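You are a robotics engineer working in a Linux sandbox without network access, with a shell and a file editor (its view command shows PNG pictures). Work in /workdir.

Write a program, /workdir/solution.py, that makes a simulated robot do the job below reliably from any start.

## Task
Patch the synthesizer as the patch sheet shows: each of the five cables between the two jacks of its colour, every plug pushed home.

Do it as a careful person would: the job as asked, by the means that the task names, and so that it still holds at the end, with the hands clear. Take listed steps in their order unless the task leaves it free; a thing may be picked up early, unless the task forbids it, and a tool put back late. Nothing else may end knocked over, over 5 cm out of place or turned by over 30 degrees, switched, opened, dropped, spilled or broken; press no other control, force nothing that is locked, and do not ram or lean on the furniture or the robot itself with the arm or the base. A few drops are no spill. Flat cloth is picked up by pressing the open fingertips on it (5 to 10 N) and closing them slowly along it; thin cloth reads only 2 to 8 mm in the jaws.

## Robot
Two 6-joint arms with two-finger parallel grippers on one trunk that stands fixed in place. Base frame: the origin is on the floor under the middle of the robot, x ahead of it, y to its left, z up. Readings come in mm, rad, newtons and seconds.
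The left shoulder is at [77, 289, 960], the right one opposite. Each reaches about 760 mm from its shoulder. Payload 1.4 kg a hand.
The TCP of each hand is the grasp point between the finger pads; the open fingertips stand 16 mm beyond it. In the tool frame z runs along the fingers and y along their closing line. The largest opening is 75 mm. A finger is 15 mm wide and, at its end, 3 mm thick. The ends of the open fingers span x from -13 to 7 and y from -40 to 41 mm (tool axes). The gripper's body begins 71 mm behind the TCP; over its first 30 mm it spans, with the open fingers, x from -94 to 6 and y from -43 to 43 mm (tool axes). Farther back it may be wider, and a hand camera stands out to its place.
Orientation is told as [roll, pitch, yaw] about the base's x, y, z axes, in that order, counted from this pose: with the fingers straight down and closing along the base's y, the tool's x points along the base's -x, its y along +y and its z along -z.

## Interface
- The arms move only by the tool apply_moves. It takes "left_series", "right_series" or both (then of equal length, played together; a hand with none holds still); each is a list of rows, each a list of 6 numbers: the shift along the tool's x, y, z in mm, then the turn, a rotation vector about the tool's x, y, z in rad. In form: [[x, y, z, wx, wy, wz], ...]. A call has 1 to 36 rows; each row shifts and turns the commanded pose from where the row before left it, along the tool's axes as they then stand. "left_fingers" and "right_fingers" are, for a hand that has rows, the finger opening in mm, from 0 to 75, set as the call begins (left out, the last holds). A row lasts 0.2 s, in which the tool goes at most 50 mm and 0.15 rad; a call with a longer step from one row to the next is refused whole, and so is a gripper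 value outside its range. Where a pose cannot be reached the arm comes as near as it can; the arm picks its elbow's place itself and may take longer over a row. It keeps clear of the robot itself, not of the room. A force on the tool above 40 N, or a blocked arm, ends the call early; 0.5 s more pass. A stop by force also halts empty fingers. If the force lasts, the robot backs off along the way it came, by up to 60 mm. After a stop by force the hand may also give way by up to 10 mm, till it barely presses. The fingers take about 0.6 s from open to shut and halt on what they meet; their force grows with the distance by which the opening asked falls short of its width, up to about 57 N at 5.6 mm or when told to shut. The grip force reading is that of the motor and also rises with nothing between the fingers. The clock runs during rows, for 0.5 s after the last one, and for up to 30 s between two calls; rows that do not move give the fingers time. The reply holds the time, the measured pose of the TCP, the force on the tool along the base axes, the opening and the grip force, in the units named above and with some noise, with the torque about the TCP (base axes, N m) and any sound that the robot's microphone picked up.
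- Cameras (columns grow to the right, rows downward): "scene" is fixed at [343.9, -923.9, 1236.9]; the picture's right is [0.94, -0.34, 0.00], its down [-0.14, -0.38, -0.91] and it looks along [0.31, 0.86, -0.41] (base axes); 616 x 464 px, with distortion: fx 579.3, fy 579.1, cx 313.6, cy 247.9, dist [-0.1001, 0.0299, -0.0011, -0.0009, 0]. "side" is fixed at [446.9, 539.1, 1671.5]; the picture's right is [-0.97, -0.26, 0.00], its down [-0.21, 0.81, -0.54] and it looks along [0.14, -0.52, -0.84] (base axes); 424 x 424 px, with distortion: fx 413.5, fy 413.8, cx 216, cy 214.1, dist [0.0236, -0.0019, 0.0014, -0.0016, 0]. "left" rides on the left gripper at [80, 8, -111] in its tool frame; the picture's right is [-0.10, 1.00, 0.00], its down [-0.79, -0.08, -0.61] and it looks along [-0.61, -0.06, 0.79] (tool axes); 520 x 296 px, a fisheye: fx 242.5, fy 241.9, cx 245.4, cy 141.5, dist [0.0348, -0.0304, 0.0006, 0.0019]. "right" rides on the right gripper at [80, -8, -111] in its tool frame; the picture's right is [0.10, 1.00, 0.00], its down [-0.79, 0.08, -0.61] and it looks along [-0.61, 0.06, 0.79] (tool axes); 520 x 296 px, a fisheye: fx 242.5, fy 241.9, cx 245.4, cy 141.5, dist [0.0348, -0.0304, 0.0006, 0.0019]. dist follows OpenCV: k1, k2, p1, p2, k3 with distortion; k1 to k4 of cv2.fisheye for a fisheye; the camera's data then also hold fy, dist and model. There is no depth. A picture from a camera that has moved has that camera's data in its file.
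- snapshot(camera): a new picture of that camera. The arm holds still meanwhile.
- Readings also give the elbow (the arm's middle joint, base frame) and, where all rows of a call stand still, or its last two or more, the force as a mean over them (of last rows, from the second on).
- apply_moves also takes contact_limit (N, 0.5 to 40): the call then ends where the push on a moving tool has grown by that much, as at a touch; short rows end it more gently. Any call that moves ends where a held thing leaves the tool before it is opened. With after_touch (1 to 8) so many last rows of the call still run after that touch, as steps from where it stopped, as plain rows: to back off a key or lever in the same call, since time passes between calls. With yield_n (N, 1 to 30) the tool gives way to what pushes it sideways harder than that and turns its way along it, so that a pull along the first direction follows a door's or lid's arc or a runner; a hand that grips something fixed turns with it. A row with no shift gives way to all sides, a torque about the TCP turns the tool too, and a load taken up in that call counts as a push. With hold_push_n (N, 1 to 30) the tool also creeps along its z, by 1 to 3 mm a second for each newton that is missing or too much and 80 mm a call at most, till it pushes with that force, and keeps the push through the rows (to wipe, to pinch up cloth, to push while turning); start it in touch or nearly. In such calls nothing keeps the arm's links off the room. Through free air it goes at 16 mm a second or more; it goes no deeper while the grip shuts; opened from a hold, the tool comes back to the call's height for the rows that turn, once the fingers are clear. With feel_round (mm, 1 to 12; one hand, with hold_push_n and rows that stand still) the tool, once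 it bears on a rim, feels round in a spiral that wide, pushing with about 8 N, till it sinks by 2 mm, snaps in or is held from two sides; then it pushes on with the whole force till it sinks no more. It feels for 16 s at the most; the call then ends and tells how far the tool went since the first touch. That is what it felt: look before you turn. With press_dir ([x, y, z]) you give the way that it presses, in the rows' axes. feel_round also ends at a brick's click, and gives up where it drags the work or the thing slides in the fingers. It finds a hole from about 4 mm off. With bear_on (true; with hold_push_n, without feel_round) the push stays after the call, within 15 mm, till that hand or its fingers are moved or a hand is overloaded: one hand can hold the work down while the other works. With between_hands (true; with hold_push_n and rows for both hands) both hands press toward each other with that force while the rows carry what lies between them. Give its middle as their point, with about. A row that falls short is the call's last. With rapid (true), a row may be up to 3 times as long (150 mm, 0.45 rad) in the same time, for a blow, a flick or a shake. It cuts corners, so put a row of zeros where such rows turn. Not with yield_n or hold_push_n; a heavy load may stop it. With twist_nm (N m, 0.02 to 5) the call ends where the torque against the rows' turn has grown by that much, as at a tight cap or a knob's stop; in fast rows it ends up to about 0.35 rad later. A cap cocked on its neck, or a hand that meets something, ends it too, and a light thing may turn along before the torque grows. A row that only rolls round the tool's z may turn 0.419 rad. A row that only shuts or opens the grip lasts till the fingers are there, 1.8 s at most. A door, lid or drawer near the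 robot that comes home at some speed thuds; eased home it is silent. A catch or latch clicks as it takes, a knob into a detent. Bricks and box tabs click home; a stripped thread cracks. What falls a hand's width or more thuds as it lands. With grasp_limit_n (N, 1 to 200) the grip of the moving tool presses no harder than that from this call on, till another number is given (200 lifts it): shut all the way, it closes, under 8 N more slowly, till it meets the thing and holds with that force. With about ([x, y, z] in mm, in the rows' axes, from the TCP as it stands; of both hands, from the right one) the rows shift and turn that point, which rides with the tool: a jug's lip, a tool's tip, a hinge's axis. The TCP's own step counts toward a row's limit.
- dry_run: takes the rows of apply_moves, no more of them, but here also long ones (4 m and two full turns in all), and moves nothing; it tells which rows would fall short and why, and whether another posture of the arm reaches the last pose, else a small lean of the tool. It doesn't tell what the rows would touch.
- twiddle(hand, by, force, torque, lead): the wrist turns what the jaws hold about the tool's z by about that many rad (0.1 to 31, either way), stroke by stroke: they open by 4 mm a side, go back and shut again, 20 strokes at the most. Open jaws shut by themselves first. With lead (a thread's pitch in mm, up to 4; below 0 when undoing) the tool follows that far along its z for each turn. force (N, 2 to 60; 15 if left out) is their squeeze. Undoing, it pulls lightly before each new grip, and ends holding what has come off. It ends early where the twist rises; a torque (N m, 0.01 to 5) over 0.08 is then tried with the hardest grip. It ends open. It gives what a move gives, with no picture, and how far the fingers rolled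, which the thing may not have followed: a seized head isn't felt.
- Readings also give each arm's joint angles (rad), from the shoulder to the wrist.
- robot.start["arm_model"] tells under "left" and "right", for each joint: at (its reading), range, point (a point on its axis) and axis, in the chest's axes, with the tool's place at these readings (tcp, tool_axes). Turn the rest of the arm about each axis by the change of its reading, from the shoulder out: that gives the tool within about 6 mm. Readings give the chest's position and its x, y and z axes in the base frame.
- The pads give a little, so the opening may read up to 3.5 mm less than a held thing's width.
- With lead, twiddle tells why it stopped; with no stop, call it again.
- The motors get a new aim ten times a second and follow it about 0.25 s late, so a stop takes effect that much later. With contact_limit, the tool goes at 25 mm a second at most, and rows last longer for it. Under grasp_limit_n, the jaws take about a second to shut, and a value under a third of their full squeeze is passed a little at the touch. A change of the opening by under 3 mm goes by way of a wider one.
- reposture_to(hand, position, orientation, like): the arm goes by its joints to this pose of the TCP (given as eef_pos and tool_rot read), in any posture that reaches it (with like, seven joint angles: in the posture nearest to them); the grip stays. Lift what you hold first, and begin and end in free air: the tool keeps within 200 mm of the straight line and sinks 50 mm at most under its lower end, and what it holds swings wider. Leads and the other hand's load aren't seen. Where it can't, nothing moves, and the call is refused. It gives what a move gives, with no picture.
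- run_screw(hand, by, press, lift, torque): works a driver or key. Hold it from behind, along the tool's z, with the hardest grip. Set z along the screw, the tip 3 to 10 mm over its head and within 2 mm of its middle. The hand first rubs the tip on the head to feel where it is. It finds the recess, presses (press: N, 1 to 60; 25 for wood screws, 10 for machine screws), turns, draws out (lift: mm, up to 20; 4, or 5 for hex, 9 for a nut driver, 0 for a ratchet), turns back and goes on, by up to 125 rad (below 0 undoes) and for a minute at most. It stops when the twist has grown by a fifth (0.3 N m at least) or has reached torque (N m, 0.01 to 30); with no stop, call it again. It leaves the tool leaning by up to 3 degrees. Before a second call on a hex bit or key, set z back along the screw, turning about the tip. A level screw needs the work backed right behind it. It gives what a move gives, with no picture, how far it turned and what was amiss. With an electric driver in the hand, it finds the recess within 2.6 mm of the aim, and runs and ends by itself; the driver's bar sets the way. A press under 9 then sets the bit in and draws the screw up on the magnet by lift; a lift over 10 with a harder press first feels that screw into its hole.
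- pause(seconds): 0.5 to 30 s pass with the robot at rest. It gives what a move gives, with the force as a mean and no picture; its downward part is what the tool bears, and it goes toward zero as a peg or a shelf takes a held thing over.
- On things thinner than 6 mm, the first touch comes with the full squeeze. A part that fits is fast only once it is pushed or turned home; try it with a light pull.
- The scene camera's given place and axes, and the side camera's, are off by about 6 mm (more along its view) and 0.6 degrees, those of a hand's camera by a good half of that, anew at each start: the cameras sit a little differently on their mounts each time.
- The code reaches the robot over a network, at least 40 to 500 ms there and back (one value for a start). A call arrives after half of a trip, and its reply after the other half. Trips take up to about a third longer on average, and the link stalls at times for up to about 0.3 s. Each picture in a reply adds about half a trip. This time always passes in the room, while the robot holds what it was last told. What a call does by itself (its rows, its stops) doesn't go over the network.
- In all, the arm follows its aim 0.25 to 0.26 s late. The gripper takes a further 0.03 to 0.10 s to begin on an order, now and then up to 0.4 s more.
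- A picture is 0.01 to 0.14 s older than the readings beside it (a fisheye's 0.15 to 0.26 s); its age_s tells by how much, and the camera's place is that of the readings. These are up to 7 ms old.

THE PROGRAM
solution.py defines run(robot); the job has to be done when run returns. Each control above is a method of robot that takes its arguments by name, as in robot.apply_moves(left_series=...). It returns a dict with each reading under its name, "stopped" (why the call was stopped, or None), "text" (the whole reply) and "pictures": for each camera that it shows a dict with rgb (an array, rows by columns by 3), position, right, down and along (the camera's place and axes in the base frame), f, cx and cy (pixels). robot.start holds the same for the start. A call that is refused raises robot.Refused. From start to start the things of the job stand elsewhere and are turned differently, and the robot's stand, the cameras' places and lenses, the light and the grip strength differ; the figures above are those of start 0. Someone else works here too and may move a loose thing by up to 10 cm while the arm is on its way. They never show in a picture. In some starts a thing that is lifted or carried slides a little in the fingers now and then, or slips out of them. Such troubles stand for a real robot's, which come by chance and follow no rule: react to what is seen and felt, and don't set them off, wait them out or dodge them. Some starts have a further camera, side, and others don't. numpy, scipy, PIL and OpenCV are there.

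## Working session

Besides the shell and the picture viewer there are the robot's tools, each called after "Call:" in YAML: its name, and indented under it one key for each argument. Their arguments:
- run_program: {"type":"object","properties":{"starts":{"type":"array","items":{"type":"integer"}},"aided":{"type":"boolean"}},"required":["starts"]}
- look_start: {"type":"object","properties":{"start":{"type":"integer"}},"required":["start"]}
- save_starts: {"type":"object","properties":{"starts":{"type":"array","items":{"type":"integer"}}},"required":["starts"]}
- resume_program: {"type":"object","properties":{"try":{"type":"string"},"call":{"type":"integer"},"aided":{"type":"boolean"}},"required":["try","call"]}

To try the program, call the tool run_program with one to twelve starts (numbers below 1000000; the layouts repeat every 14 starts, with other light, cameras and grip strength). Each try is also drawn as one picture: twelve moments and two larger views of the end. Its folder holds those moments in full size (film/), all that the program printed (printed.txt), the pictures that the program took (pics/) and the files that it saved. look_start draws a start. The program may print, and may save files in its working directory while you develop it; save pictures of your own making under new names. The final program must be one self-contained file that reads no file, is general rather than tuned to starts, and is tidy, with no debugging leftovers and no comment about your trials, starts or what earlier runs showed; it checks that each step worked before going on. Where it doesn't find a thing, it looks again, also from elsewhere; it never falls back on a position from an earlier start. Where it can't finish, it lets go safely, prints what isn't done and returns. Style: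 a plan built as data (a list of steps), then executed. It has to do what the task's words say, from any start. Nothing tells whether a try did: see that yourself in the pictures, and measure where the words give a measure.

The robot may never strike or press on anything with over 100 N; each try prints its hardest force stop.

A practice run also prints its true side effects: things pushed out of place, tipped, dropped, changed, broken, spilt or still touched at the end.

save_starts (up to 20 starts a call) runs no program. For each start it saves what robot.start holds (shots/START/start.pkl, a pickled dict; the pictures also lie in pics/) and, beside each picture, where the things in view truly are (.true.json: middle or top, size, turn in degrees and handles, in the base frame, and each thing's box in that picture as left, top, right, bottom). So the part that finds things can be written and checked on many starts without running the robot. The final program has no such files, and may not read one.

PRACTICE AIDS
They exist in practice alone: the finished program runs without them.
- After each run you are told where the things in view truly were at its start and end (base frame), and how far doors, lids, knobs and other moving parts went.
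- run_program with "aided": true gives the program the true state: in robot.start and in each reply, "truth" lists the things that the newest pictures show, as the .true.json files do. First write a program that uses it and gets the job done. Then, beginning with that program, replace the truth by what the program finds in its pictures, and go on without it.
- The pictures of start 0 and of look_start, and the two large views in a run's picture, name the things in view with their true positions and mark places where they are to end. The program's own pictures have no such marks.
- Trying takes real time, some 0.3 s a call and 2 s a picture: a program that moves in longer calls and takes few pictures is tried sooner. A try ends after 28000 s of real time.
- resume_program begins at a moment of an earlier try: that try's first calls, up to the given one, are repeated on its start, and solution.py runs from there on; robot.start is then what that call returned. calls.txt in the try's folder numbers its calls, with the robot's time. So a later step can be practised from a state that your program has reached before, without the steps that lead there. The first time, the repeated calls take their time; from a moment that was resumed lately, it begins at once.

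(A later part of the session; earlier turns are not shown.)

```bash
cd /workdir; cat src/c_arm.py src/d_world.py
```

```text
# ---------------------------------------------------------------- arms

# What is unknown about an arm: six joint offsets, the camera's seat (six numbers), the sag of three joints,
# and a shift of the whole arm.
ARM_SPREAD = np.r_[rad([.4, .4, .3, 3.2, 3.2, 3.2]), [3.] * 3, [rad(.35)] * 3, [rad(.35)] * 3, [2.5] * 3]
ZEROED_AT = np.array([0, .4, 1.5, np.pi - 1.9, 0, 0])  # the posture in which the offsets do not shift the tool
PLAY = np.diag([.6] * 3 + [rad(.2)] * 3) ** 2
STIFFNESS = 1000 * np.array([250., 400., 250., 14., 17., 17.])  # of the joints, in N mm a rad
STILL = [0.] * 6


def tool_reading(reply, hand):
    turn = Rotation.from_euler("xyz", reply[hand + "_tool_rot"]).as_matrix()
    return Pose(reply[hand + "_eef_pos"], turn @ DOWN_POSE)


def sagged(q, errors):
    """The true joint angles behind the read ones."""
    lean = np.sin(np.cumsum(q[1:4]))
    load = np.array([lean @ [1, .7, .3], lean @ [0, .7, .3], lean[2]])
    return q + errors[:6] + np.r_[0, errors[12:15] * load, 0, 0]


def arm_shift(errors):
    wrist = np.r_[0, 0, 0, errors[3:6]]
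    return forward("left", ZEROED_AT)[0].p - forward("left", ZEROED_AT + wrist)[0].p + errors[15:]


def between(a, b, step=35., turn=0.11):
    """Poses from a (left out) straight to b."""
    d = b.minus(a)
    n = max(1, int(np.ceil(max(norm(d[:3]) / step, norm(d[3:]) / turn))))
    return [a.nudged(d * (i + 1) / n) for i in range(n)]


class Ear:
    """Counts the plugs that are home by their sounds: a snap as one goes in, a pop as one comes out."""

    def __init__(self):
        self.home = 0

    def listen(self, reply):
        for line in reply["text"].splitlines():
            if line.startswith("heard"):
                self.home += line.count("snap") - line.count("pop")
        return reply


class Arm:
    """One arm, moved in true poses: its joint errors are learnt from where its camera sees the panel."""

    def __init__(self, robot, hand, ear, make_way):
        self.robot, self.hand, self.ear, self.make_way = robot, hand, ear, make_way
        self.sightings = []
        self.believe(np.zeros(len(ARM_SPREAD)))
        self.read(robot.start)
        self.lens = View(hand, robot.start["pictures"][hand])
        self.mount = self.reading.inv() @ self.lens.given
        self.reset_command()

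    def believe(self, errors):
        self.errors, self.shift = errors, arm_shift(errors)

    def read(self, reply):
        hand = self.hand
        self.angles = j = [float(angle) for angle in reply[hand + "_joint angles"]]
        mirror = -1 if hand == "left" else 1
        self.q = np.array([mirror * j[0], j[1], j[3], j[4], mirror * (np.pi / 2 - j[5]), mirror * j[6]])
        self.reading = tool_reading(reply, hand)
        self.force = np.array(reply[hand + "_ft_force"], float)
        self.opening = reply[hand + "_gripper_width"]

    def reset_command(self):
        """Make the place where the hand is its command, from which the next rows count."""
        self.command = self.reading
        turn = Rotation.from_matrix(self.reading.R @ DOWN_POSE.T).as_euler("xyz")
        with contextlib.suppress(self.robot.Refused):
            self.read(self.ear.listen(self.robot.reposture_to(
                hand=self.hand, position=self.reading.p.tolist(), orientation=turn.tolist(), like=self.angles)))

    def true_pose(self, q, reading, errors, shift):
        return (forward(self.hand, sagged(q, errors))[0] @ forward(self.hand, q)[0].inv() @ reading).shifted(shift)

    @property
    def pose(self):
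        return self.true_pose(self.q, self.reading, self.errors, self.shift)

    @property
    def aim(self):
        """The true pose that the present command stands for."""
        return self.true_pose(self.q, self.command, self.errors, self.shift)

    @property
    def camera(self):
        """The camera's pose in the tool frame."""
        return self.mount.nudged(self.errors[6:12])

    def joints(self, pose, spare=3., margin=0.03):
        """The joint readings that put the tool at this true pose; None where it is out of reach."""
        model, left_over = inverse(self.hand, pose.shifted(-self.shift))
        if model is None or left_over < spare:
            return None
        real, left_over = inverse(self.hand, pose)
        if left_over < spare or not within_range(real, margin):
            return None
        q = 2 * model - sagged(model, self.errors)
        q += model - sagged(q, self.errors)
        return q if within_range(q, margin) and q[2] > 0.24 + 3 * margin else None

    def misfit(self, errors, drift=Pose()):
        """How far the pictures disagree with these errors, in units of their uncertainty, if the panel drifts so."""
        camera, shift = self.mount.nudged(errors[6:12]), arm_shift(errors)
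        return np.concatenate([errors / ARM_SPREAD] + [
            weight @ ((drift @ panel).inv() @ self.true_pose(q, reading, errors, shift) @ camera).minus(seen)
            for q, reading, panel, seen, weight in self.sightings])

    def add_sighting(self, panel, seen, info):
        """Learn from a picture that was taken from the pose seen in the panel frame."""
        weight = np.linalg.cholesky(np.linalg.inv(np.linalg.inv(info + 1e-4 * np.eye(6)) + PLAY)).T
        self.sightings = self.sightings[:6] + self.sightings[6:][-14:] + [[self.q, self.reading, panel, seen, weight]]
        self.believe(ARM_SPREAD * least_squares(lambda z: self.misfit(z * ARM_SPREAD), self.errors / ARM_SPREAD,
                                                loss="soft_l1", f_scale=2, max_nfev=4).x)

    def rows(self, commands):
        """The rows that lead from the present command through these."""
        return [[float(v) for v in np.r_[(b.p - a.p) @ a.R, rotvec(a.R.T @ b.R)]]
                for a, b in zip([self.command] + commands, commands)]

    def commands(self, poses):
        """The commands, a row apart, that take the tool through these true poses."""
        commands = [self.command]
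        for pose in poses:
            q = self.joints(pose, -3, -.02)
            if q is None:
                raise Trouble(f"the {self.hand} arm cannot reach its way")
            commands += between(commands[-1], forward(self.hand, q)[0], 48, 0.145)
        return commands[1:]

    def objection(self, poses):
        """What the robot itself has against this way; empty if nothing."""
        commands = self.commands(poses)
        rows = self.rows(commands[::-1 - len(commands) // 36][::-1])
        try:
            text = self.ear.listen(self.robot.dry_run(**{self.hand + "_series": rows}))["text"]
        except self.robot.Refused:
            return ""
        return text if "fall short" in text else ""

    def play(self, poses, fingers=None, rest=1):
        """Go through these true poses, a row each, and stand still for some more."""
        if poses:
            self.make_way(self, poses)
        commands = self.commands(poses)
        rows = self.rows(commands) + [STILL] * rest
        grip = {} if fingers is None else {self.hand + "_fingers": float(fingers)}
        for first in range(0, len(rows), 36):
            try:
                reply = self.robot.apply_moves(**{self.hand + "_series": rows[first:first + 36]}, **grip)
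            except self.robot.Refused as refusal:
                self.reset_command()
                raise Trouble(f"a move was refused: {refusal}")
            self.read(self.ear.listen(reply))
            log(f"  {self.hand} t={reply['t']} rows={len(rows)} at={self.pose.p} err={self.reading.p - ([self.command] + commands)[-1].p} F={self.force} w={self.opening} {grip} {reply['stopped'] or ''}")  # DEV
            if reply["stopped"] or "out of reach" in reply["text"]:
                self.reset_command()
                raise Trouble(f"the {self.hand} arm was stopped: {reply['stopped'] or 'out of reach'}")
        self.command = commands[-1] if commands else self.command

    def follow(self, poses, step, **options):
        """Go through these poses in steps of at most this length."""
        self.play([pose for a, b in zip([self.aim] + poses, poses) for pose in between(a, b, step)], **options)

    def line(self, target, step=35., **options):
        self.follow([target], step, **options)

    def grip(self, opening):
        self.play([], fingers=opening, rest=5)

    def approach(self, target, way, tolerance, trim=0.):
        """Come to a pose, always along the same way, till it is met. Gives the shift that the command needs."""
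        for _ in range(3):
            lead_in = between(self.aim, target.shifted(trim + 12 * way), 15)
            self.play(lead_in + [target.shifted(trim + d * way) for d in (8, 5, 2, 0)], rest=2)
            error = target.p - self.pose.p
            trim = trim + .8 * error
            if norm(error - way * (error @ way)) < tolerance:
                break
        return trim

    def pressing(self, pose, point, force):
        """The pose to command so that the soft joints, at this pose, press a point of the tool straight down."""
        q = inverse(self.hand, pose)[0]
        if q is None:
            raise Trouble(f"the {self.hand} arm cannot reach its way")
        heights = [(forward(self.hand, q + d)[0] @ point)[2] for d in np.vstack([np.zeros(6), 1e-4 * np.eye(6)])]
        bend = -force * (np.array(heights[1:]) - heights[0]) / 1e-4 / STIFFNESS
        poses = (forward(self.hand, q + share * bend)[0] for share in (1, .7, .4))
        return next((bent for bent in poses if self.joints(bent, 0, 0) is not None), pose)


# ---------------------------------------------------------------- the room

PIN, BODY, RELIEF = 14., 24., 10.
MIDDLE, PLUG_LENGTH = PIN + BODY / 2, PIN + BODY + RELIEF
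PLUG_RADIUS, PIN_RADIUS, CABLE_RADIUS = 6., 1.75, 2.
HOME, ENTERED = -13.5, -8.  # the heights of a pin's tip over the panel: pushed home, and just standing by itself

# Boxes in the panel frame; then the robot's own trunk in the base frame.
CASE = np.array([[-75., -172., -PANEL_HEIGHT], [79., 172., 3.]])
KNOBS = np.array([[42., -132., 0.], [68., 132., 17.]])
MAT = np.array([[-95., -400., -200.], [260., 400., -PANEL_HEIGHT]])
TABLE = np.array([[-155., -900., -200.], [900., 900., -PANEL_HEIGHT - 6]])
BEYOND_MAT = np.array([[[270., -600., -60.], [600., 600., 200.]], [[120., 420., -60.], [600., 700., 50.]],
                       [[120., -700., -60.], [600., -420., 50.]]])
TRUNK = np.array([[[-150., -432., 795.], [172., 432., 860.]], [[10., 255., 860.], [110., 345., 1000.]],
                  [[10., -345., 860.], [110., -255., 1000.]]])


def box_distance(points, box):
    off = np.maximum(box[0] - points, points - box[1])
    return norm(np.maximum(off, 0)) + np.minimum(off.max(-1), 0)


def box_crossed(box, start, ends):
    """Whether the line from the start to each end passes through the box."""
    way = np.where(abs(ends - start) < 1e-9, 1e-9, ends - start)
    crossings = np.array([(corner - start) / way for corner in box])
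    enter, leave = crossings.min(0).max(-1), crossings.max(0).min(-1)
    return (enter < leave) & (enter < 1) & (leave > 0)


def behind_case(panel, eye, points):
    """Whether the synthesizer stands between the eye and each point."""
    return box_crossed(CASE + [[-1, -1, 0], [1, 1, -4]], panel.inv() @ eye, panel.inv() @ points)


def seated_box(jack):
    return jack_place(jack) + np.array([[-6.5, -6.5, 0], [6.5, 6.5, BODY + RELIEF / 2]])


def loop_box(jack):
    """The room that the cable of a seated plug takes."""
    return jack_place(jack) + np.array([[-25., -35., -200.], [100., 35., 165.]])


@functools.lru_cache(maxsize=200)
def hand_shape(hand, opening):
    """Points that span the hand (tool frame), their radii, and which of them are fingertips."""
    fingers = np.concatenate([finger_corners(side, opening) for side in (-1, 1)], 1)
    fingers = np.concatenate([fingers, np.linspace(fingers[0], fingers[1], 5)[1:-1], fingers[1:3].mean(0)[None]])
    fingers = fingers.reshape(-1, 3)
    body = list(itertools.product((-94, -44, 6), (-43, 0, 43), (-71, -101)))
    stick = np.linspace([80, 8 if hand == "left" else -8, -121], [0, 0, -121], 5)
    wrist = [[-44, 0, z] for z in (-130, -165, -200)]
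    points = np.concatenate([fingers, body, stick, wrist])
    radii = np.r_[np.zeros(len(fingers) + len(body)), 15, [6] * 4, 30, 34, 38]
    return points, radii, points[:, 2] > -30


def arm_shape(arm, q, opening):
    """Balls that cover the whole arm in the base frame, from the shoulder out."""
    tool, joints = forward(arm.hand, sagged(q, arm.errors))
    tool, joints = tool.shifted(arm.shift), joints + np.outer([0, .5, 1, 1], arm.shift)
    points, radii, _ = hand_shape(arm.hand, round(opening))
    links = np.concatenate([np.linspace(a, b, 6) for a, b in zip(joints[:-1], joints[1:])])
    return np.concatenate([links, tool @ points]), np.r_[[42] * len(links), radii + 4]


def in_open_view(lens, pixels, margin):
    """Whether these pixels of a hand's camera lie inside its picture and clear of its own narrow fingers."""
    u, v = pixels[..., 0] - lens.c[0], pixels[..., 1] - lens.c[1]
    inside = (v > margin - lens.c[1]) & (np.hypot(u, v) < lens.f[0] - margin) & (v < lens.c[1] - margin)
    return inside & (v < -32 - margin + np.maximum(abs(u) - 30, 0) * 1.2)


class Bench:
    """What is known about the workplace, and the means to look and to travel in it."""

    def __init__(self, robot):
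        self.robot, self.ear = robot, Ear()
        self.arms = {hand: Arm(robot, hand, self.ear, self.make_way) for hand in HANDS}
        self.fixed = [name for name in robot.start["pictures"] if name not in HANDS]
        self.face = Face()
        self.greys = {name: [] for name in robot.start["pictures"]}  # the mat's colour in each camera's pictures
        self.panel, self.calibrated = None, False
        self.seated = {}  # the colour in each jack that holds a plug
        self.holder = None  # the arm that holds a plug or a cable
        self.trail = []  # the way along which it has carried that

    def other(self, arm):
        return self.arms[HANDS[arm.hand == "left"]]

    @property
    def mat(self):
        return self.panel.p[2] - PANEL_HEIGHT

    # -- looking

    def picture(self, name):
        """A new picture, a hand's posed by its arm."""
        view = View(name, self.ear.listen(self.robot.snapshot(camera=name))["pictures"][name])
        if name in HANDS:
            view.pose = self.arms[name].pose @ self.arms[name].camera
        for arm in self.arms.values():
            view.hide_hand(arm.pose, arm.opening, 6 if arm.hand == name else 4)
        dump(view, self)  # DEV
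        if self.panel:
            self.balance(view)
        return view

    def in_sight(self, view, points):
        return (view.sample(view.clear, view.project(points)) > 0) & ~behind_case(self.panel, view.pose.p, points)

    def balance(self, view):
        """Take the camera's colour cast out of a picture: the mat is grey."""
        points, greys = self.panel @ plane_grid(*MAT.T[:2], 10, -PANEL_HEIGHT), self.greys[view.name]
< truncated lines 318-337 >
...ls.chain(views, map(self.picture, HANDS)):
            self.panel = self.search_panel(view)
            if self.panel:
                return
        raise Trouble("the synthesizer is not in sight")

    def look(self, arm):
        """A hand's picture, posed by the panel if that is in view. It shows also if the synthesizer has been moved."""
        view = self.picture(arm.hand)
        guess, found = self.panel.inv() @ view.pose, None

        def drift():
            """Where the picture puts the panel, against where it is thought to be: along the table, and otherwise."""
            d = (view.pose @ found[0].inv()).minus(self.panel)
            return max(norm(d[:2]), 150 * abs(d[5])), max(abs(d[2]), 150 * norm(d[3:5]))

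        if self.calibrated:
            found = self.face.register(view, guess, (3, .02))
        if found is None or max(drift()) > 5:
            found = None
            if in_open_view(view, view.project(self.panel @ JACK_PLACES), 10).sum() > 5:
                margin, turns, scales = (120, range(-30, 31, 3), [1]) if self.calibrated else (60, range(-12, 13, 3), (.9, 1, 1.1))
                _, guess = self.face.search(view, guess, margin, rad(turns), scales)
                found = self.face.register(view, guess, (15, .1), (16, 10, 6, 3, 3))
            if found and self.calibrated and max(drift()) > 5:
                log("DRIFT", drift(), len(found[2]))  # DEV
                if len(found[2]) < 16 or drift()[1] > 7:
                    return view
                if drift()[0] > 5:
                    moved = view.pose @ found[0].inv()
                    self.panel = Pose([*moved.p[:2], self.panel.p[2]], rot([0, 0, azimuth(moved.R[:, 0])]))
        log("look", arm.hand, found and (len(found[2]), (view.pose @ found[0].inv()).minus(self.panel) * [1, 1, 1, 57.3, 57.3, 57.3]))  # DEV
        if found:
            seen, info, points = found
            view.pose, view.doubt = self.panel @ seen, max(.6, 12 / (len(points) + 3))
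            if len(points) >= (30 if self.face.learnt else 10) and not self.seated and not self.holder:
                self.face.learn(view, seen)
            if len(points) >= 10:
                arm.add_sighting(self.panel, seen, info)
        return view

    def settle_frames(self):
        """Fit the panel's place together with both arms' errors."""
        arms, n = list(self.arms.values()), len(ARM_SPREAD)

        def drift(z):
            return self.panel.nudged(np.r_[20 * z[:3], 0, 0, .04 * z[3]]) @ self.panel.inv()

        def misfit(z):
            return np.concatenate([z[:4]] + [arm.misfit(z[4 + i * n:4 + (i + 1) * n] * ARM_SPREAD, drift(z))
                                             for i, arm in enumerate(arms)])

        start = np.concatenate([np.zeros(4)] + [arm.errors / ARM_SPREAD for arm in arms])
        z = least_squares(misfit, start, loss="soft_l1", f_scale=2, max_nfev=15).x
        log("rms", np.std(misfit(z)))  # DEV
        shift = drift(z)
        for i, arm in enumerate(arms):
            arm.believe(z[4 + i * n:4 + (i + 1) * n] * ARM_SPREAD)
            for sighting in arm.sightings:
                sighting[2] = shift @ sighting[2]
            log("errors", arm.hand, np.degrees(arm.errors[:6]), arm.errors[6:9], np.degrees(arm.errors[9:15]), arm.errors[15:], arm.shift)  # DEV
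        self.panel, self.calibrated = shift @ self.panel, True
        log("panel", self.panel.p, np.degrees(azimuth(self.panel.R[:, 0])), "TRUE", true_panel(self) and true_panel(self).p)  # DEV

    # -- room to move

    def clearance(self, arm, pose, opening):
        """How far the fingertips stay from the things on the table, and the rest of the hand from the table too."""
        points, radii, tips = hand_shape(arm.hand, round(opening))
        local = self.panel.inv() @ pose @ points
        boxes = np.array([MAT, TABLE, CASE, KNOBS, *BEYOND_MAT, *map(seated_box, self.seated)])
        gaps = box_distance(local[:, None], boxes.swapaxes(0, 1))
        return gaps[tips, 2:].min(), (gaps.min(1) - radii)[~tips].min()

    def off_loops(self, arm, pose, opening):
        """How far the hand stays from the cables that stand up from the panel."""
        points, radii, _ = hand_shape(arm.hand, round(opening))
        local = self.panel.inv() @ pose @ points
        return min([(box_distance(local, loop_box(jack)) - radii).min() for jack in self.seated], default=99.)

    def off_trunk(self, arm, q, opening):
        balls, radii = (part[9:] for part in arm_shape(arm, q, opening))
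        return (box_distance(balls[:, None], TRUNK.swapaxes(0, 1)).min(1) - radii).min()

    def off_other_arm(self, arm, q, opening):
        other = self.other(arm)
        (mine, r), (theirs, s) = arm_shape(arm, q, opening), arm_shape(other, other.q, other.opening)
        return (cdist(mine, theirs) - r[:, None] - s).min()

    def can_take(self, arm, pose, opening, spare=3., margin=.03):
        """Whether the arm reaches this pose clear of the trunk."""
        q = arm.joints(pose, spare, margin)
        return q is not None and self.off_trunk(arm, q, opening) > 4

    def raised(self, arm, pose, height, opening):
        """A pose so much higher, pitched up or drawn in as far as the arm needs it."""
        outward = heading(azimuth(pose.p - SHOULDER[arm.hand]))
        for pitch, back in itertools.product((0, .15, .3, .5, .8), (0, 30, -30, 60, 100)):
            tried = Pose(pose.p + height * UP - back * outward, rot(pitch * np.cross(outward, UP)) @ pose.R)
            if self.can_take(arm, tried, opening):
                return tried
        return pose

    def route(self, arm, target, opening, load=None):
        """Poses that lead to the target clear of everything: straight, by the joints, over the top or round the front."""
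        start = arm.aim

        def by_joints(a, b):
            qa, qb = (inverse(arm.hand, pose)[0] for pose in (a, b))
            if qa is None or qb is None:
                return between(a, b)
            n = int(max(abs(qb - qa).max() / .08, len(between(a, b))))
            return [forward(arm.hand, q)[0] for q in np.linspace(qa, qb, n + 2)[1:]]

        def gaps(pose):
            points = self.panel.inv() @ pose @ np.array([[0, 0, 16], [0, 0, 16] if load is None else load])
            over_plugs = box_distance(points, CASE + [[0, 0, 0], [0, 0, 45 if self.seated else 15]]).min()
            return np.array([min(*self.clearance(arm, pose, opening), points[:, 2].min() + PANEL_HEIGHT),
                             over_plugs + 10, self.off_loops(arm, pose, opening) - 20])

        def brushing(path):
            """How much too near the path comes to the standing cables; without end if it comes near anything else."""
            worst = 0.
            for pose in path[len(path) // 2:] + path[:len(path) // 2]:
                short = np.min([[25] * 3] + [g - 2 + .35 * norm(pose.p - p) for p, g in ends], 0) - gaps(pose)
                if short[:2].max() > 0:
                    return np.inf
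                worst = max(worst, short[2])
            return worst

        def possible(pose):
            q = arm.joints(pose, 0.5, 0.01)
            return q is not None and self.off_trunk(arm, q, opening) >= 0 and self.off_other_arm(arm, q, opening) >= 12

        def legs(pose):
            """Ways out from an end of the route: their lengths, how much they brush, and their poses."""
            yield 0, 0, [pose]
            for rise, front in [(50, 0), (100, 0), (160, 0)] + [(15, 45), (15, 90), (70, 120), (240, 0)] * bool(self.seated):
                leg = between(pose, self.raised(arm, pose.shifted(-front * self.panel.R[:, 0]), rise, opening))
                if all(map(possible, leg)):
                    yield np.hypot(rise, front), brushing(leg), [pose] + leg

        def paths():
            """The possible ones, by length and brushing; the middle of each is worked out only when its turn comes."""
            queue, count = [], itertools.count()
            for (length, worst, out), (more, other, back), middle in itertools.product(legs(start), legs(target), (between, by_joints)):
                base = (length + more) / 20
                heapq.heappush(queue, (base + max(worst, other), next(count), base, None, middle, out, back))
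            while queue:
                cost, _, base, path, middle, out, back = heapq.heappop(queue)
                if cost == np.inf:
                    return
                if path is None:
                    path = middle(out[-1], back[-1])
                    heapq.heappush(queue, (max(cost, base + brushing(path)), next(count), base, path, middle, out, back))
                elif all(map(possible, path[len(path) // 2:] + path[:len(path) // 2])):
                    if cost - base > 10: log("brushing route", round(cost - base))  # DEV
                    yield out[1:] + path + back[-2::-1]

        ends = [(pose.p, gaps(pose)) for pose in (start, target)]
        return next((path for path in itertools.islice(paths(), 6 * possible(target)) if not arm.objection(path)), None)

    def travel(self, arm, target, fingers=None, load=None):
        path = self.route(arm, target, arm.opening if fingers is None else fingers, load)
        if path is None:
            raise Trouble(f"the {arm.hand} arm finds no free way")
        if arm is self.holder:
            self.trail += path
            arm.follow(path, 22, rest=2)
        else:
            arm.play(path, fingers, rest=2)
        if norm(arm.reading.p - arm.command.p) > 25:
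            arm.reset_command()
            raise Trouble(f"something holds the {arm.hand} arm back")

    def make_way(self, arm, poses):
        """Park the other arm if it is idle and stands in this one's way."""
        other = self.other(arm)
        if other is not self.holder and self.off_other_arm(arm, arm.q, 20) < 110 and "other arm" in arm.objection(poses):
            self.park(other)

    def park(self, arm):
        side = 1 if arm.hand == "left" else -1
        place = Pose([320, side * 460, self.panel.p[2] + 190], tool_axes(side * .4, 0))
        if norm(arm.pose.p - place.p) > 40:
            self.travel(arm, place)

    # -- places to look from

    def viewpoints(self, arm, spot, worth):
        """Poses of this arm that show a spot, the best first.

        worth(eyes, jacks) rates the camera's places, given how many jacks each has in view.
        """
        outward, options = azimuth(spot - SHOULDER[arm.hand]), []
        places = np.array(list(itertools.product(range(-210, 121, 30), range(-210, 211, 30), (60, 100, 140, 190))), float)
        places += [spot[0], spot[1], self.panel.p[2]]
        over_case = box_distance(self.panel.inv() @ places * [1, 1, 0], CASE) < 40
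        places = places[~over_case | (places[:, 2] > self.panel.p[2] + 80)]
        jacks, start = self.panel @ JACK_PLACES, self.panel.inv() @ spot
        screens = [CASE - [[0, 0, 0], [0, 0, 4]]] + [seated_box(jack) for jack in self.seated]
        screens = [box for box in screens if box_distance(start, box) > 0]
        for yaw, tilt in itertools.product(outward + rad(np.arange(-75, 76, 15)), rad([-15, 0, 15, 30, 45])):
            axes = tool_axes(yaw, tilt)
            eyes, turn = places + axes @ arm.camera.p, axes @ arm.camera.R
            seen = in_open_view(arm.lens, arm.lens.lens((spot - eyes) @ turn), 35)
            tools, eyes = places[seen], eyes[seen]
            shown = in_open_view(arm.lens, arm.lens.lens((jacks - eyes[:, None]) @ turn), 15).sum(1)
            screened = sum(box_crossed(box, start, self.panel.inv() @ eyes) for box in screens)
            values = worth(eyes, shown) * .2 ** screened / norm(spot - SHOULDER[arm.hand]) ** 2
            options += [(values[i], Pose(tools[i], axes)) for i in np.flatnonzero(values > 0)]
        for value, pose in sorted(options, key=lambda option: -option[0]):
            if (self.off_loops(arm, pose, 10) > 15 and self.can_take(arm, pose, 10, 10, .1)
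                    and min(self.clearance(arm, pose, 10)) > 35):
                yield value, pose

    def sees_past_holder(self, arm, camera, spot):
        """Whether the hand that holds a plug leaves the spot and enough of the panel in this camera's view."""
        points = np.vstack([spot, self.panel @ JACK_PLACES])
        lines = self.holder.pose.inv() @ np.linspace(points, camera.p, 60)
        shown = in_open_view(arm.lens, arm.lens.project(points, camera), 15) & ~inside_hand(lines, 12, 2).any(0)
        return shown[0] and shown.sum() > 5

    def view_from_best(self, arms, spot, worth):
        """Take one of these arms to the best place to look at the spot from, and look."""
        options = heapq.merge(*[zip(self.viewpoints(arm, spot, worth), itertools.repeat(arm)) for arm in arms],
                              key=lambda option: -option[0][0])
        tries = 0
        for (_, pose), arm in options:
            if self.holder and not self.sees_past_holder(arm, pose @ arm.camera, spot):
                continue
            try:
                if not self.holder:
                    self.park(self.other(arm))
                if self.off_other_arm(arm, arm.joints(pose), 10) > 35:
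                    self.travel(arm, pose, 0 if arm.opening > 12 else None)
                    return self.look(arm)
            except Trouble:
                tries += 1
                if tries > 10:
                    break
        return None

    def calibrate(self, arm):
        """Show the panel to the hand's camera from postures that differ as much as they can."""
        jacks, options, visited = self.panel @ JACK_PLACES, [], []
        for x, y, z, yaw, tilt in itertools.product(
                (-130, -80, -30, 20), range(-180, 181, 60), (85, 120), range(-80, 81, 40), (-5, 15, 35, 55)):
            pose = self.panel @ Pose([x, y, z], tool_axes(rad(yaw), rad(tilt)))
            camera = pose @ arm.camera
            shown = in_open_view(arm.lens, arm.lens.project(jacks, camera), 22)
            fineness = (shown * (camera.p[2] - jacks[:, 2]) / norm(jacks - camera.p) ** 2).sum()
            if (shown.sum() >= 9 and fineness > .018 and self.can_take(arm, pose, 12, 25, .17)
                    and min(self.clearance(arm, pose, 12)) > 45):
                options.append((pose, arm.joints(pose), shown.sum(), fineness))
        self.park(self.other(arm))
        while options and len(arm.sightings) < 5 and len(visited) < 9:
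            if arm.sightings:
                options.sort(key=lambda o: min(norm(o[1] - q) for q in visited) * (o[2] * o[3]) ** .5)
            else:
                options.sort(key=lambda o: o[2] + 60 * o[3])
            pose, q, *_ = options.pop()
            path = self.route(arm, pose, 12)
            if path:
                visited.append(q)
                arm.play(path, 0, rest=2)
                self.look(arm)
        if len(arm.sightings) < 3:
            raise Trouble(f"the {arm.hand} camera cannot make out the panel")
```

```bash
cd /workdir; sed -n 112,140p src/d_world.py; cat src/e_sheet.py src/e_sight.py src/e_upright.py
```

```text
    def in_sight(self, view, points):
        return (view.sample(view.clear, view.project(points)) > 0) & ~behind_case(self.panel, view.pose.p, points)

    def balance(self, view):
        """Take the camera's colour cast out of a picture: the mat is grey."""
        points, greys = self.panel @ plane_grid(*MAT.T[:2], 10, -PANEL_HEIGHT), self.greys[view.name]
        rgb = view.sample(view.rgb, view.project(points))[self.in_sight(view, points)] + 1.
        if len(rgb) > 150:
            greys.append(np.median(rgb / rgb[:, 1:2], 0))
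        view.grey = np.median(greys or [view.grey], 0)

    def search_panel(self, view):
        """Look for the panel all over the picture: its pose in the base frame, or None."""
        middle = Pose([480, 0, SHOULDER["left"][2] - 170])
        turns = rad(np.arange(-90, 91, 5))
        _, pose = self.face.search(view, middle.inv() @ view.pose, 320, turns, (.84, .92, 1, 1.09, 1.2), 4.)
        _, pose = self.face.search(view, pose, 30, rad(np.arange(-4, 5, 2)), (.96, 1, 1.04))
        found = self.face.register(view, pose, (25, .02 if view.name in self.fixed else .1))
        log("search", view.name, found and len(found[2]))  # DEV
        if found is None or len(found[2]) < 8:
            return None
        panel = view.pose @ found[0].inv()
        return Pose(panel.p, rot([0, 0, azimuth(panel.R[:, 0])]))

    def find_panel(self, views):
        for view in itertools.chain(views, map(self.picture, HANDS)):
            self.panel = self.search_panel(view)
            if self.panel:

# ---------------------------------------------------------------- the patch sheet

# The corners of the panel's dark face, as the sheet draws it (panel frame).
DRAWN_FACE = np.float32([[76, 160], [76, -160], [-72, -160], [-72, 160]])


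def dark_outlines(view):
    """The outlines of dark shapes, alone and in close pairs."""
    grey = cv2.GaussianBlur(view.rgb.max(-1), (0, 0), 0.7)
    for level in range(50, 170, 15):
        dark = cv2.morphologyEx((grey < level).astype(np.uint8), cv2.MORPH_OPEN, np.ones((3, 3)))
        shapes = [c[:, 0] for c in cv2.findContours(dark, cv2.RETR_LIST, cv2.CHAIN_APPROX_SIMPLE)[0]
                  if 250 < cv2.contourArea(c) < dark.size / 5]
        yield from shapes
        for a, b in itertools.combinations(shapes, 2):
            if norm(a.mean(0) - b.mean(0)) < norm(np.ptp(a, axis=0)):
                yield np.vstack([a, b])


def read_drawing(view):
    """The two jacks of each colour in the sheet's drawing of the panel; None unless it reads clearly."""
    disc = np.array([[0, 0], [1.5, 0], [-1.5, 0], [0, 1.5], [0, -1.5]])
    dots = np.array([jack_place(jack)[:2] + disc for jack in JACKS])
    best = (.3, None)
    for outline in dark_outlines(view):
        rays = view.rays(cv2.convexHull(outline)[:, 0])
        axes = plug_pose(view.pose.p, unit(rays.mean(0))).R
        flat = np.float32(500 * (rays @ axes)[:, :2] / (rays @ axes)[:, 2:])
        hull = cv2.convexHull(flat)
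        rough = cv2.approxPolyDP(hull, .015 * cv2.arcLength(hull, True), True)[:, 0]
        if len(rough) < 4:
            continue
        corners = max(map(np.array, itertools.combinations(rough, 4)), key=cv2.contourArea)
        if cv2.contourArea(corners) < .85 * cv2.contourArea(hull):
            continue
        for turn in range(4):
            warp = cv2.getPerspectiveTransform(DRAWN_FACE, np.roll(corners, turn, 0))
            places = cv2.perspectiveTransform(dots, warp) / 500
            pixels = view.project(view.pose.p + np.dstack([places, np.ones(dots.shape[:2])]) @ axes.T)
            shown = {colour: view.sample(view.colour(colour), pixels).mean(1) for colour in COLOURS}
            ranks = {colour: np.argsort(-values) for colour, values in shown.items()}
            margin = min(shown[colour][rank[1]] - shown[colour][rank[2]] for colour, rank in ranks.items())
            if margin > best[0] and len({i for rank in ranks.values() for i in rank[:2]}) == 2 * len(COLOURS):
                best = (margin, {colour: [JACKS[i] for i in sorted(rank[:2])] for colour, rank in ranks.items()})
    log("sheet", view.name, best)  # DEV
    return best[1]

# ---------------------------------------------------------------- seeing plugs

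# The coloured parts of a plug along its axis: from, to, radius.
SECTIONS = ((PIN, PIN + BODY, PLUG_RADIUS), (PIN + BODY, PLUG_LENGTH, 3.1), (PLUG_LENGTH, PLUG_LENGTH + 7, CABLE_RADIUS))
# Where plugs are looked for (panel frame).
REACH = np.array([[-300., -600., -200.], [300., 600., 400.]])


class Plug:
    """The middle of a plug's body and the direction from there to its cable."""

    def __init__(self, middle, back):
        self.middle, self.back = np.array(middle, float), unit(back)
        self.tip = self.at(0)

    def at(self, distance):
        return self.middle + (distance - MIDDLE) * self.back

    def lowest(self):
        rim = PLUG_RADIUS * np.hypot(*self.back[:2])
        return min(self.tip[2] - PIN_RADIUS / 2, self.at(PIN)[2] - rim, self.at(PIN + BODY)[2] - rim)


def outside_plug(eye, rays, middles, backs, sections=SECTIONS):
    """By how much each ray misses each of these plugs (plugs by rays); below 0 where it hits."""
    tips = middles - MIDDLE * backs - eye
    cos = backs @ rays.T
    sin = np.sqrt(np.maximum(1 - cos * cos, 1e-6))
    across = abs(np.cross(backs, tips) @ rays.T) / sin
    along = (cos * (tips @ rays.T) - (backs * tips).sum(1)[:, None]) / sin
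    misses = []
    for start, end, radius in sections:
        bulge = abs(cos) * np.sqrt(np.maximum(radius ** 2 - across ** 2, 0))
        misses.append(np.maximum(across - radius, np.maximum(start * sin - along, along - end * sin) - bulge))
    return np.min(misses, 0)


class Window:
    """The pixels of a picture round a place, with how much each one tells about a plug of one colour."""

    def __init__(self, view, colour, panel, place, radius=42.):
        self.eye, self.doubt = view.pose.p, view.doubt
        distance = norm(place - self.eye)
        self.pixel = distance / view.f[0]
        centre, half = view.project(place), radius / self.pixel * 1.2
        stride = max(1, int(.9 / self.pixel))
        u, v = np.meshgrid(*[np.arange(max(0, int(c - half)), min(n, int(c + half)), stride)
                             for c, n in zip(centre, view.size)])
        u, v = u.ravel(), v.ravel()
        self.rays = view.rays(np.stack([u, v], -1))
        self.value = view.colour(colour)[v, u]
        others = cv2.dilate((view.cable_pixels() > (view.colour(colour) > .2)).astype(np.uint8), np.ones((3, 3)))
        hidden = (view.clear[v, u] == 0) | (others[v, u] > 0) | behind_case(panel, self.eye, self.eye + distance * self.rays)
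        self.weight = np.where(hidden, self.value > .5, 1.) * (self.rays @ unit(place - self.eye) > distance / np.hypot(distance, radius))
        self.shift = np.zeros(3)

    def cover(self, middles, backs, softness, pixels=np.s_[:]):
        miss = outside_plug(self.eye + self.shift, self.rays[pixels], middles, backs)
        return 1 / (1 + np.exp(np.clip(miss / max(softness, .4 * self.pixel), -30, 30)))

    def near(self, plug, reach):
        miss = outside_plug(self.eye + self.shift, self.rays, plug.middle[None], plug.back[None])[0]
        return np.flatnonzero((miss < reach) & (self.weight > 0))

    def agreement(self, plug):
        """The share of the plug's body that is in sight, how much of that has the colour, and how much round it."""
        arguments = (self.eye + self.shift, self.rays, plug.middle[None], plug.back[None])
        body, whole = outside_plug(*arguments, SECTIONS[:1])[0], outside_plug(*arguments)[0]
        inner = (body < -self.pixel / 2) & (self.weight > 0)
        rim = (whole > 1.2 * self.pixel) & (body < 3 + 1.2 * self.pixel) & (self.weight > 0)
        stem = (whole < -self.pixel / 4) & (body > 2) & (self.weight > 0)
        in_sight = inner.sum() / max((body < -self.pixel / 2).sum(), 1)
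        return np.array([in_sight] + [(self.value[part].sum() + 2 * usual) / (part.sum() + 2)
                                      for part, usual in ((inner, .5), (rim, .2), (stem, .7))])


def fit_plug(windows, plug, prior, softness=(2., 2., 1.2, 1.2, .6, .6, 0, 0, 0, 0)):
    """Move a plug till its outline matches all windows. prior(plug) gives further misfits, in sigmas."""
    steps, count = np.vstack([np.zeros(6), np.diag([.05] * 3 + [.003] * 3)]), len(windows)
    for window in windows:
        window.shift = np.zeros(3)
    for soft in softness:
        variants = [Plug(plug.middle + s[:3], plug.back + s[3:]) for s in steps]
        middles, backs = np.array([p.middle for p in variants]), np.array([p.back for p in variants])
        info, pull = np.diag([.01] * 3 + [4.] * 3 + [0.] * 3 * count), np.zeros(6 + 3 * count)

        def add(misfits, columns, signs):
            J = ((misfits[1:] - misfits[0]) / steps[1:].sum(1)[:, None])[signs[0]] * signs[1][:, None]
            info[np.ix_(columns, columns)] += J @ J.T
            pull[columns] -= J @ misfits[0]

        add(np.array([prior(p) for p in variants]), np.arange(6), (np.arange(6), np.ones(6)))
        for i, window in enumerate(windows):
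            pixels, own = window.near(plug, 4 * max(soft, window.pixel)), 6 + 3 * i + np.arange(3)
            add(window.cover(middles, backs, soft, pixels) - window.value[pixels], np.r_[:6, own],
                (np.r_[:6, :3], np.r_[np.ones(6), -np.ones(3)]))
            info[own, own] += window.doubt ** -2
            pull[own] -= window.shift / window.doubt ** 2
        step = np.linalg.solve(info, pull)
        step /= max(1, norm(step[:3]) / 4, norm(step[3:6]) / .25)
        plug = Plug(plug.middle + step[:3], plug.back + step[3:6])
        for i, window in enumerate(windows):
            window.shift = window.shift + step[6 + 3 * i:9 + 3 * i]
    plug.spread = np.linalg.inv(info)[:3, :3]
    return plug


def plug_evidence(windows, plug):
    """How well the windows bear a plug out: about 1 for each that shows it, below 0 for each that denies it."""
    total = 0.
    for window in windows:
        in_sight, inner, rim, stem = window.agreement(plug)
        strain = max(norm(window.shift) / window.doubt - 2, 0)
        total += min(1.5 * in_sight, 1) * max(1 - 3 * (1 - inner) - 1.5 * rim - .8 * (1 - stem) - .3 * strain, -1)
    return total


def sphere_directions(count):
    z = np.linspace(-1, 1, count)
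    turn = 2.39996 * np.arange(count)
    return np.stack([np.sqrt(1 - z * z) * np.cos(turn), np.sqrt(1 - z * z) * np.sin(turn), z], -1)


class Sight(Bench):
    """Finds plugs and cables in pictures."""

    def ground(self, point):
        """The height of what is under a point: the panel, the mat or the table."""
        local = (self.panel.inv() @ point)[:2]
        if box_distance(local, CASE[:, :2]) < 0:
            return self.panel.p[2]
        return self.panel.p[2] + (MAT if box_distance(local, MAT[:, :2]) < 5 else TABLE)[1, 2]

    def resting(self, plug):
        """A plug most likely touches the ground, and most likely lies flat."""
        height, slope = (plug.lowest() - self.ground(plug.middle)) / 1.2, plug.back[2] / .06
        return np.array([height / (1 + (height / 2) ** 2) ** .4, slope / (1 + (slope / 1.5) ** 2) ** .45])

    def thick_places(self, views, colour, top):
        """Places at which the pictures show this colour as thick as a plug's body."""
        widths = [cv2.distanceTransform((v.colour(colour) > .45).astype(np.uint8), cv2.DIST_L2, 5) for v in views]
        widest = [cv2.dilate(w, np.ones((5, 5))) for w in widths]
        heights, found = self.mat + np.r_[PLUG_RADIUS, -60:top:3], []
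        for view, width in zip(views, widths):
            ridge = cv2.GaussianBlur(width, (0, 0), 1.5)
            for pixel in np.argwhere((ridge == cv2.dilate(ridge, np.ones((7, 7)))) & (width > 1.3))[:, ::-1]:
                points = view.on_level(np.tile(pixel, (len(heights), 1)), heights)
                local = self.panel.inv() @ points
                score = .4 * (heights == heights[0]) - .002 * abs(heights - self.mat)
                for other, wide in zip(views, widest):
                    pixel_size = norm(points - other.pose.p) / other.f[0]
                    radius = (other.sample(wide, other.project(points)) - .5) * pixel_size
                    match = np.maximum(1 - (abs(radius - 5.8) / (1.8 + pixel_size)) ** 2, -1)
                    score += np.where(self.in_sight(other, points) | (other is view), match, np.maximum(match, 0))
                score[(box_distance(local, CASE) < 0) | (box_distance(local, REACH) > 0)
                      | ((local[:, 0] > CASE[0, 0]) & (heights < self.mat - 8))] = -9
                found.append((score.max(), points[score.argmax()]))
        places = []
        for score, point in sorted(found, key=lambda f: -f[0]):
            if score > .6 and all(norm(point - p) > 12 for p in places):
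                places.append(point)
        return places

    def plug_at(self, views, colour, place):
        """The plug that fits the pictures best about this place, with the evidence for it."""
        windows = [w for w in (Window(view, colour, self.panel, place) for view in views) if w.weight.any()]
        backs = np.vstack([sphere_directions(140)[42:], [heading(a) for a in rad(np.arange(0, 360, 15))]])
        misfit = np.zeros(len(backs))
        for window in windows:
            pixels = np.flatnonzero(window.weight)[::3]
            cover = window.cover(np.tile(place, (len(backs), 1)), backs, 1.5, pixels)
            misfit += ((cover - window.value[pixels]) ** 2).sum(1) * window.pixel ** 2
        best, back = (-9, None), backs[misfit.argmin()]
        for start in (back, back * [-1, -1, 1], -back)[:2 + (back[2] > .3)]:
            plug = fit_plug(windows, Plug(place, start), self.resting)
            best = max(best, (plug_evidence(windows, plug), plug), key=lambda b: b[0])
        return best

    def loose_plugs(self, views, colour, top=130.):
        """The plugs of this colour that the pictures show outside the jacks, the surest first."""
        taken = [self.panel @ (jack_place(jack) + [0, 0, BODY / 2]) for jack in self.seated]
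        found = []
        for place in self.thick_places(views, colour, top)[:6]:
            if all(norm(place - p) > 14 for p in taken + [plug.middle for _, plug in found]):
                evidence, plug = self.plug_at(views, colour, place)
                log(f"    {colour} at {self.panel.inv() @ plug.middle} heading {np.degrees(azimuth(plug.back)):.0f} rise {np.degrees(np.arcsin(plug.back[2])):.0f} evidence {evidence:.2f}")  # DEV
                if evidence > .5:
                    found.append((evidence, plug))
        plugs = []
        for evidence, plug in sorted(found, key=lambda f: -f[0]):
            plug.evidence = evidence
            if all(norm(plug.middle - p) > 11 for p in taken + [other.middle for other in plugs]):
                plugs.append(plug)
        return plugs[:2 - list(self.seated.values()).count(colour)]

    def clutter(self, views, plug):
        """Points round a plug at which the pictures show other plugs and cables."""
        steps = np.arange(-48., 49, 3)
        grid = np.array(list(itertools.product(steps, steps, (2, 6, 10, 15, 21, 28))))
        grid = (grid + [*plug.middle[:2], self.ground(plug.middle)]).reshape(len(steps), -1, 3)
        shown, denied = 0, False
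        for view in views:
            own = outside_plug(view.pose.p, unit(grid - view.pose.p).reshape(-1, 3), plug.middle[None], plug.back[None]) < 2.5
            seen = self.in_sight(view, grid) & ~own.reshape(grid.shape[:2])
            coloured = view.sample(cv2.dilate(view.cable_pixels(), np.ones((3, 3))), view.project(grid)) > 0
            shown, denied = shown + (seen & coloured), denied | (seen & ~coloured)
        return grid[(shown > 1) & ~denied]

    def cable_on_mat(self, views, colour, least):
        """Points along a cable where at least so many pictures show it on the mat, and its direction at each."""
        grid = self.panel @ plane_grid(*MAT.T[:2], 1.5, CABLE_RADIUS - PANEL_HEIGHT)
        shown, denied = np.zeros(grid.shape[:2]), np.zeros(grid.shape[:2])
        for view in views:
            seen = self.in_sight(view, grid) & (norm(grid - view.pose.p) < 450)
            value = view.sample(view.colour(colour), view.project(grid)) * seen
            shown += cv2.dilate(value, np.ones((3, 3))) > .35
            denied += cv2.erode(seen.astype(np.uint8), np.ones((7, 7))) * (cv2.dilate(value, np.ones((7, 7))) < .2)
        cloud, points, tangents = grid[(shown >= least) & (shown > 2 * denied)], [], []
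        for point in cloud[::3]:
            if all(norm(point - other) > 8 for other in points[-60:]):
                near = cloud[norm(cloud - point) < 9]
                if len(near) > 10:
                    spreads, axes = np.linalg.eigh(np.cov(near.T))
                    if spreads[2] > 2 * spreads[1]:
                        points.append(point + axes[:, 1] * ((near.mean(0) - point) @ axes[:, 1]))
                        tangents.append(axes[:, 2])
        return np.reshape(points, (-1, 3)), np.reshape(tangents, (-1, 3))


# ---------------------------------------------------------------- measuring an upright plug

class Outline:
    """A picture's part round an upright plug, redrawn to scale with the plug's axis along its columns."""

    RES, HALF = 0.25, 40.
    GRIP_RADIUS, SHAFT_RADIUS = 5.2, 1.5

    def __init__(self, view, colour, frame, expected):
        """The plug's expected pose, and all later ones, are given in this frame."""
        self.view, self.eye, centre = view, frame.inv() @ view.pose.p, expected @ [0, 0, PIN + 4]
        self.distance, self.along = norm(centre - self.eye), unit(centre - self.eye)
        self.across = unit(np.cross(self.along, expected.R[:, 2]))
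        self.up = np.cross(self.across, self.along)
        steps = np.arange(-self.HALF, self.HALF, self.RES)
        points = frame @ (centre + steps[None, :, None] * self.across + steps[:, None, None] * self.up)
        u, v = np.moveaxis(view.project(points).astype(np.float32), -1, 0)
        rgb = cv2.remap(view.rgb.astype(np.float32), u, v, cv2.INTER_CUBIC, borderMode=cv2.BORDER_REPLICATE)
        rgb = cv2.GaussianBlur(2 * rgb - rgb.mean(-1, keepdims=True), (0, 0), .55 * self.distance / view.f[0] / self.RES)
        slopes = [norm(np.gradient(rgb, self.RES, axis=axis)) for axis in (1, 0)]
        self.maps = np.dstack([cv2.remap(view.colour(colour), u, v, cv2.INTER_LINEAR)]
                              + [slope / (slope + 25) for slope in slopes]).astype(np.float32)

    def flat(self, points):
        way = points - self.eye
        return np.stack([way @ self.across, way @ self.up], -1) * (self.distance / (way @ self.along))[:, None]

    def terms(self, tips, backs):
        """For each of these plugs, how well the picture shows its colour, its sides, its lower edge and its pin."""
        base = self.flat(tips + PIN * backs)
        up = self.flat(tips + (PIN + 1) * backs) - base
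        across = unit(up) @ [[0, -1], [1, 0]]
        bulge = abs(self.along @ backs.mean(0)) / np.sqrt(1 - (self.along @ backs.mean(0)) ** 2)

        def read(r, s):
            r, s = np.broadcast_arrays(r, s)
            places = base[:, None] + r.reshape(-1, 1) * across[:, None] + s.reshape(-1, 1) * up[:, None]
            places = ((places + self.HALF) / self.RES).astype(np.float32)
            return np.moveaxis(cv2.remap(self.maps, places[..., 0], places[..., 1], cv2.INTER_LINEAR), -1, 0)

        radius, sides, heights = self.GRIP_RADIUS, np.array([[-1], [1]]), np.arange(1.5, 22, 2.)
        bounded = np.maximum(read(sides * (radius - 2.2), heights)[0] - read(sides * (radius + 2.2), heights)[0], 0)
        flanks = 2 * (read(sides * radius, heights)[1] * np.minimum(1.5 * bounded, 1)).mean(1)
        r = np.linspace(-4, 4, 7)
        rim = -bulge * np.sqrt(radius ** 2 - r ** 2)
        bounded = np.maximum(read(r, rim + 2.2)[0] - read(r, rim - 2.2)[0], 0)
        bottom = (read(r, rim)[2] * np.minimum(1.5 * bounded, 1)).mean(1)
        shaft = np.linspace(1 - PIN, rim.min() - 1.5, 7)
        pin = read(sides * self.SHAFT_RADIUS, shaft)[1].reshape(len(tips), 2, -1)
        colour = read(np.linspace(-3, 3, 4)[:, None], np.arange(1, 8, 2.))[0].mean(1) - read(r, rim - 3.5)[0].mean(1) / 2
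        return np.array([colour, flanks, bottom, np.sqrt(pin[:, 0] * pin[:, 1]).mean(1)])

    def score(self, tips, backs):
        return np.array([.6, 1., .7, .7]) @ self.terms(tips, backs)


def fit_upright(outlines, pose, pivot, spread):
    """The plug's pose that fits the outlines best, and for each whether it shows the plug there.

    The plug is shifted along and turned about the axes of its expected pose by about spread, round a
    point that lies pivot up its axis.
    """
    rng = np.random.default_rng(0)

    def plugs(z):
        shift, tilt = z[:, :3] * spread[:3], z[:, 3:] * spread[3:]
        backs = unit(np.c_[tilt, np.ones(len(z))])
        return pose @ (shift + pivot * (UP - backs)), backs @ pose.R.T

    z = 1.2 * rng.normal(size=(6000, 5))
    for kept in (200, 100, 60, 40, 30, 20, 20, 20):
        value = sum(outline.score(*plugs(z)) for outline in outlines) - .025 * (z * z).sum(1)
        best = z[np.argsort(-value)[:kept]]
        z = np.vstack([best, np.repeat(best, 1000 // kept, 0) + rng.multivariate_normal(
            np.zeros(5), .5 * np.cov(best.T), 1000 // kept * kept)])
    tip, back = plugs(best.mean(0)[None])
    across = unit(np.cross(back[0], pose.R[:, 0]))
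    found = Pose(tip[0], np.array([np.cross(across, back[0]), across, back[0]]).T)
    terms = [outline.terms(tip, back)[:, 0] for outline in outlines]
    log("   terms", *np.round(100 * np.array(terms)))  # DEV
    return found, [colour > .2 and flanks + bottom > .3 for colour, flanks, bottom, _ in terms]
```

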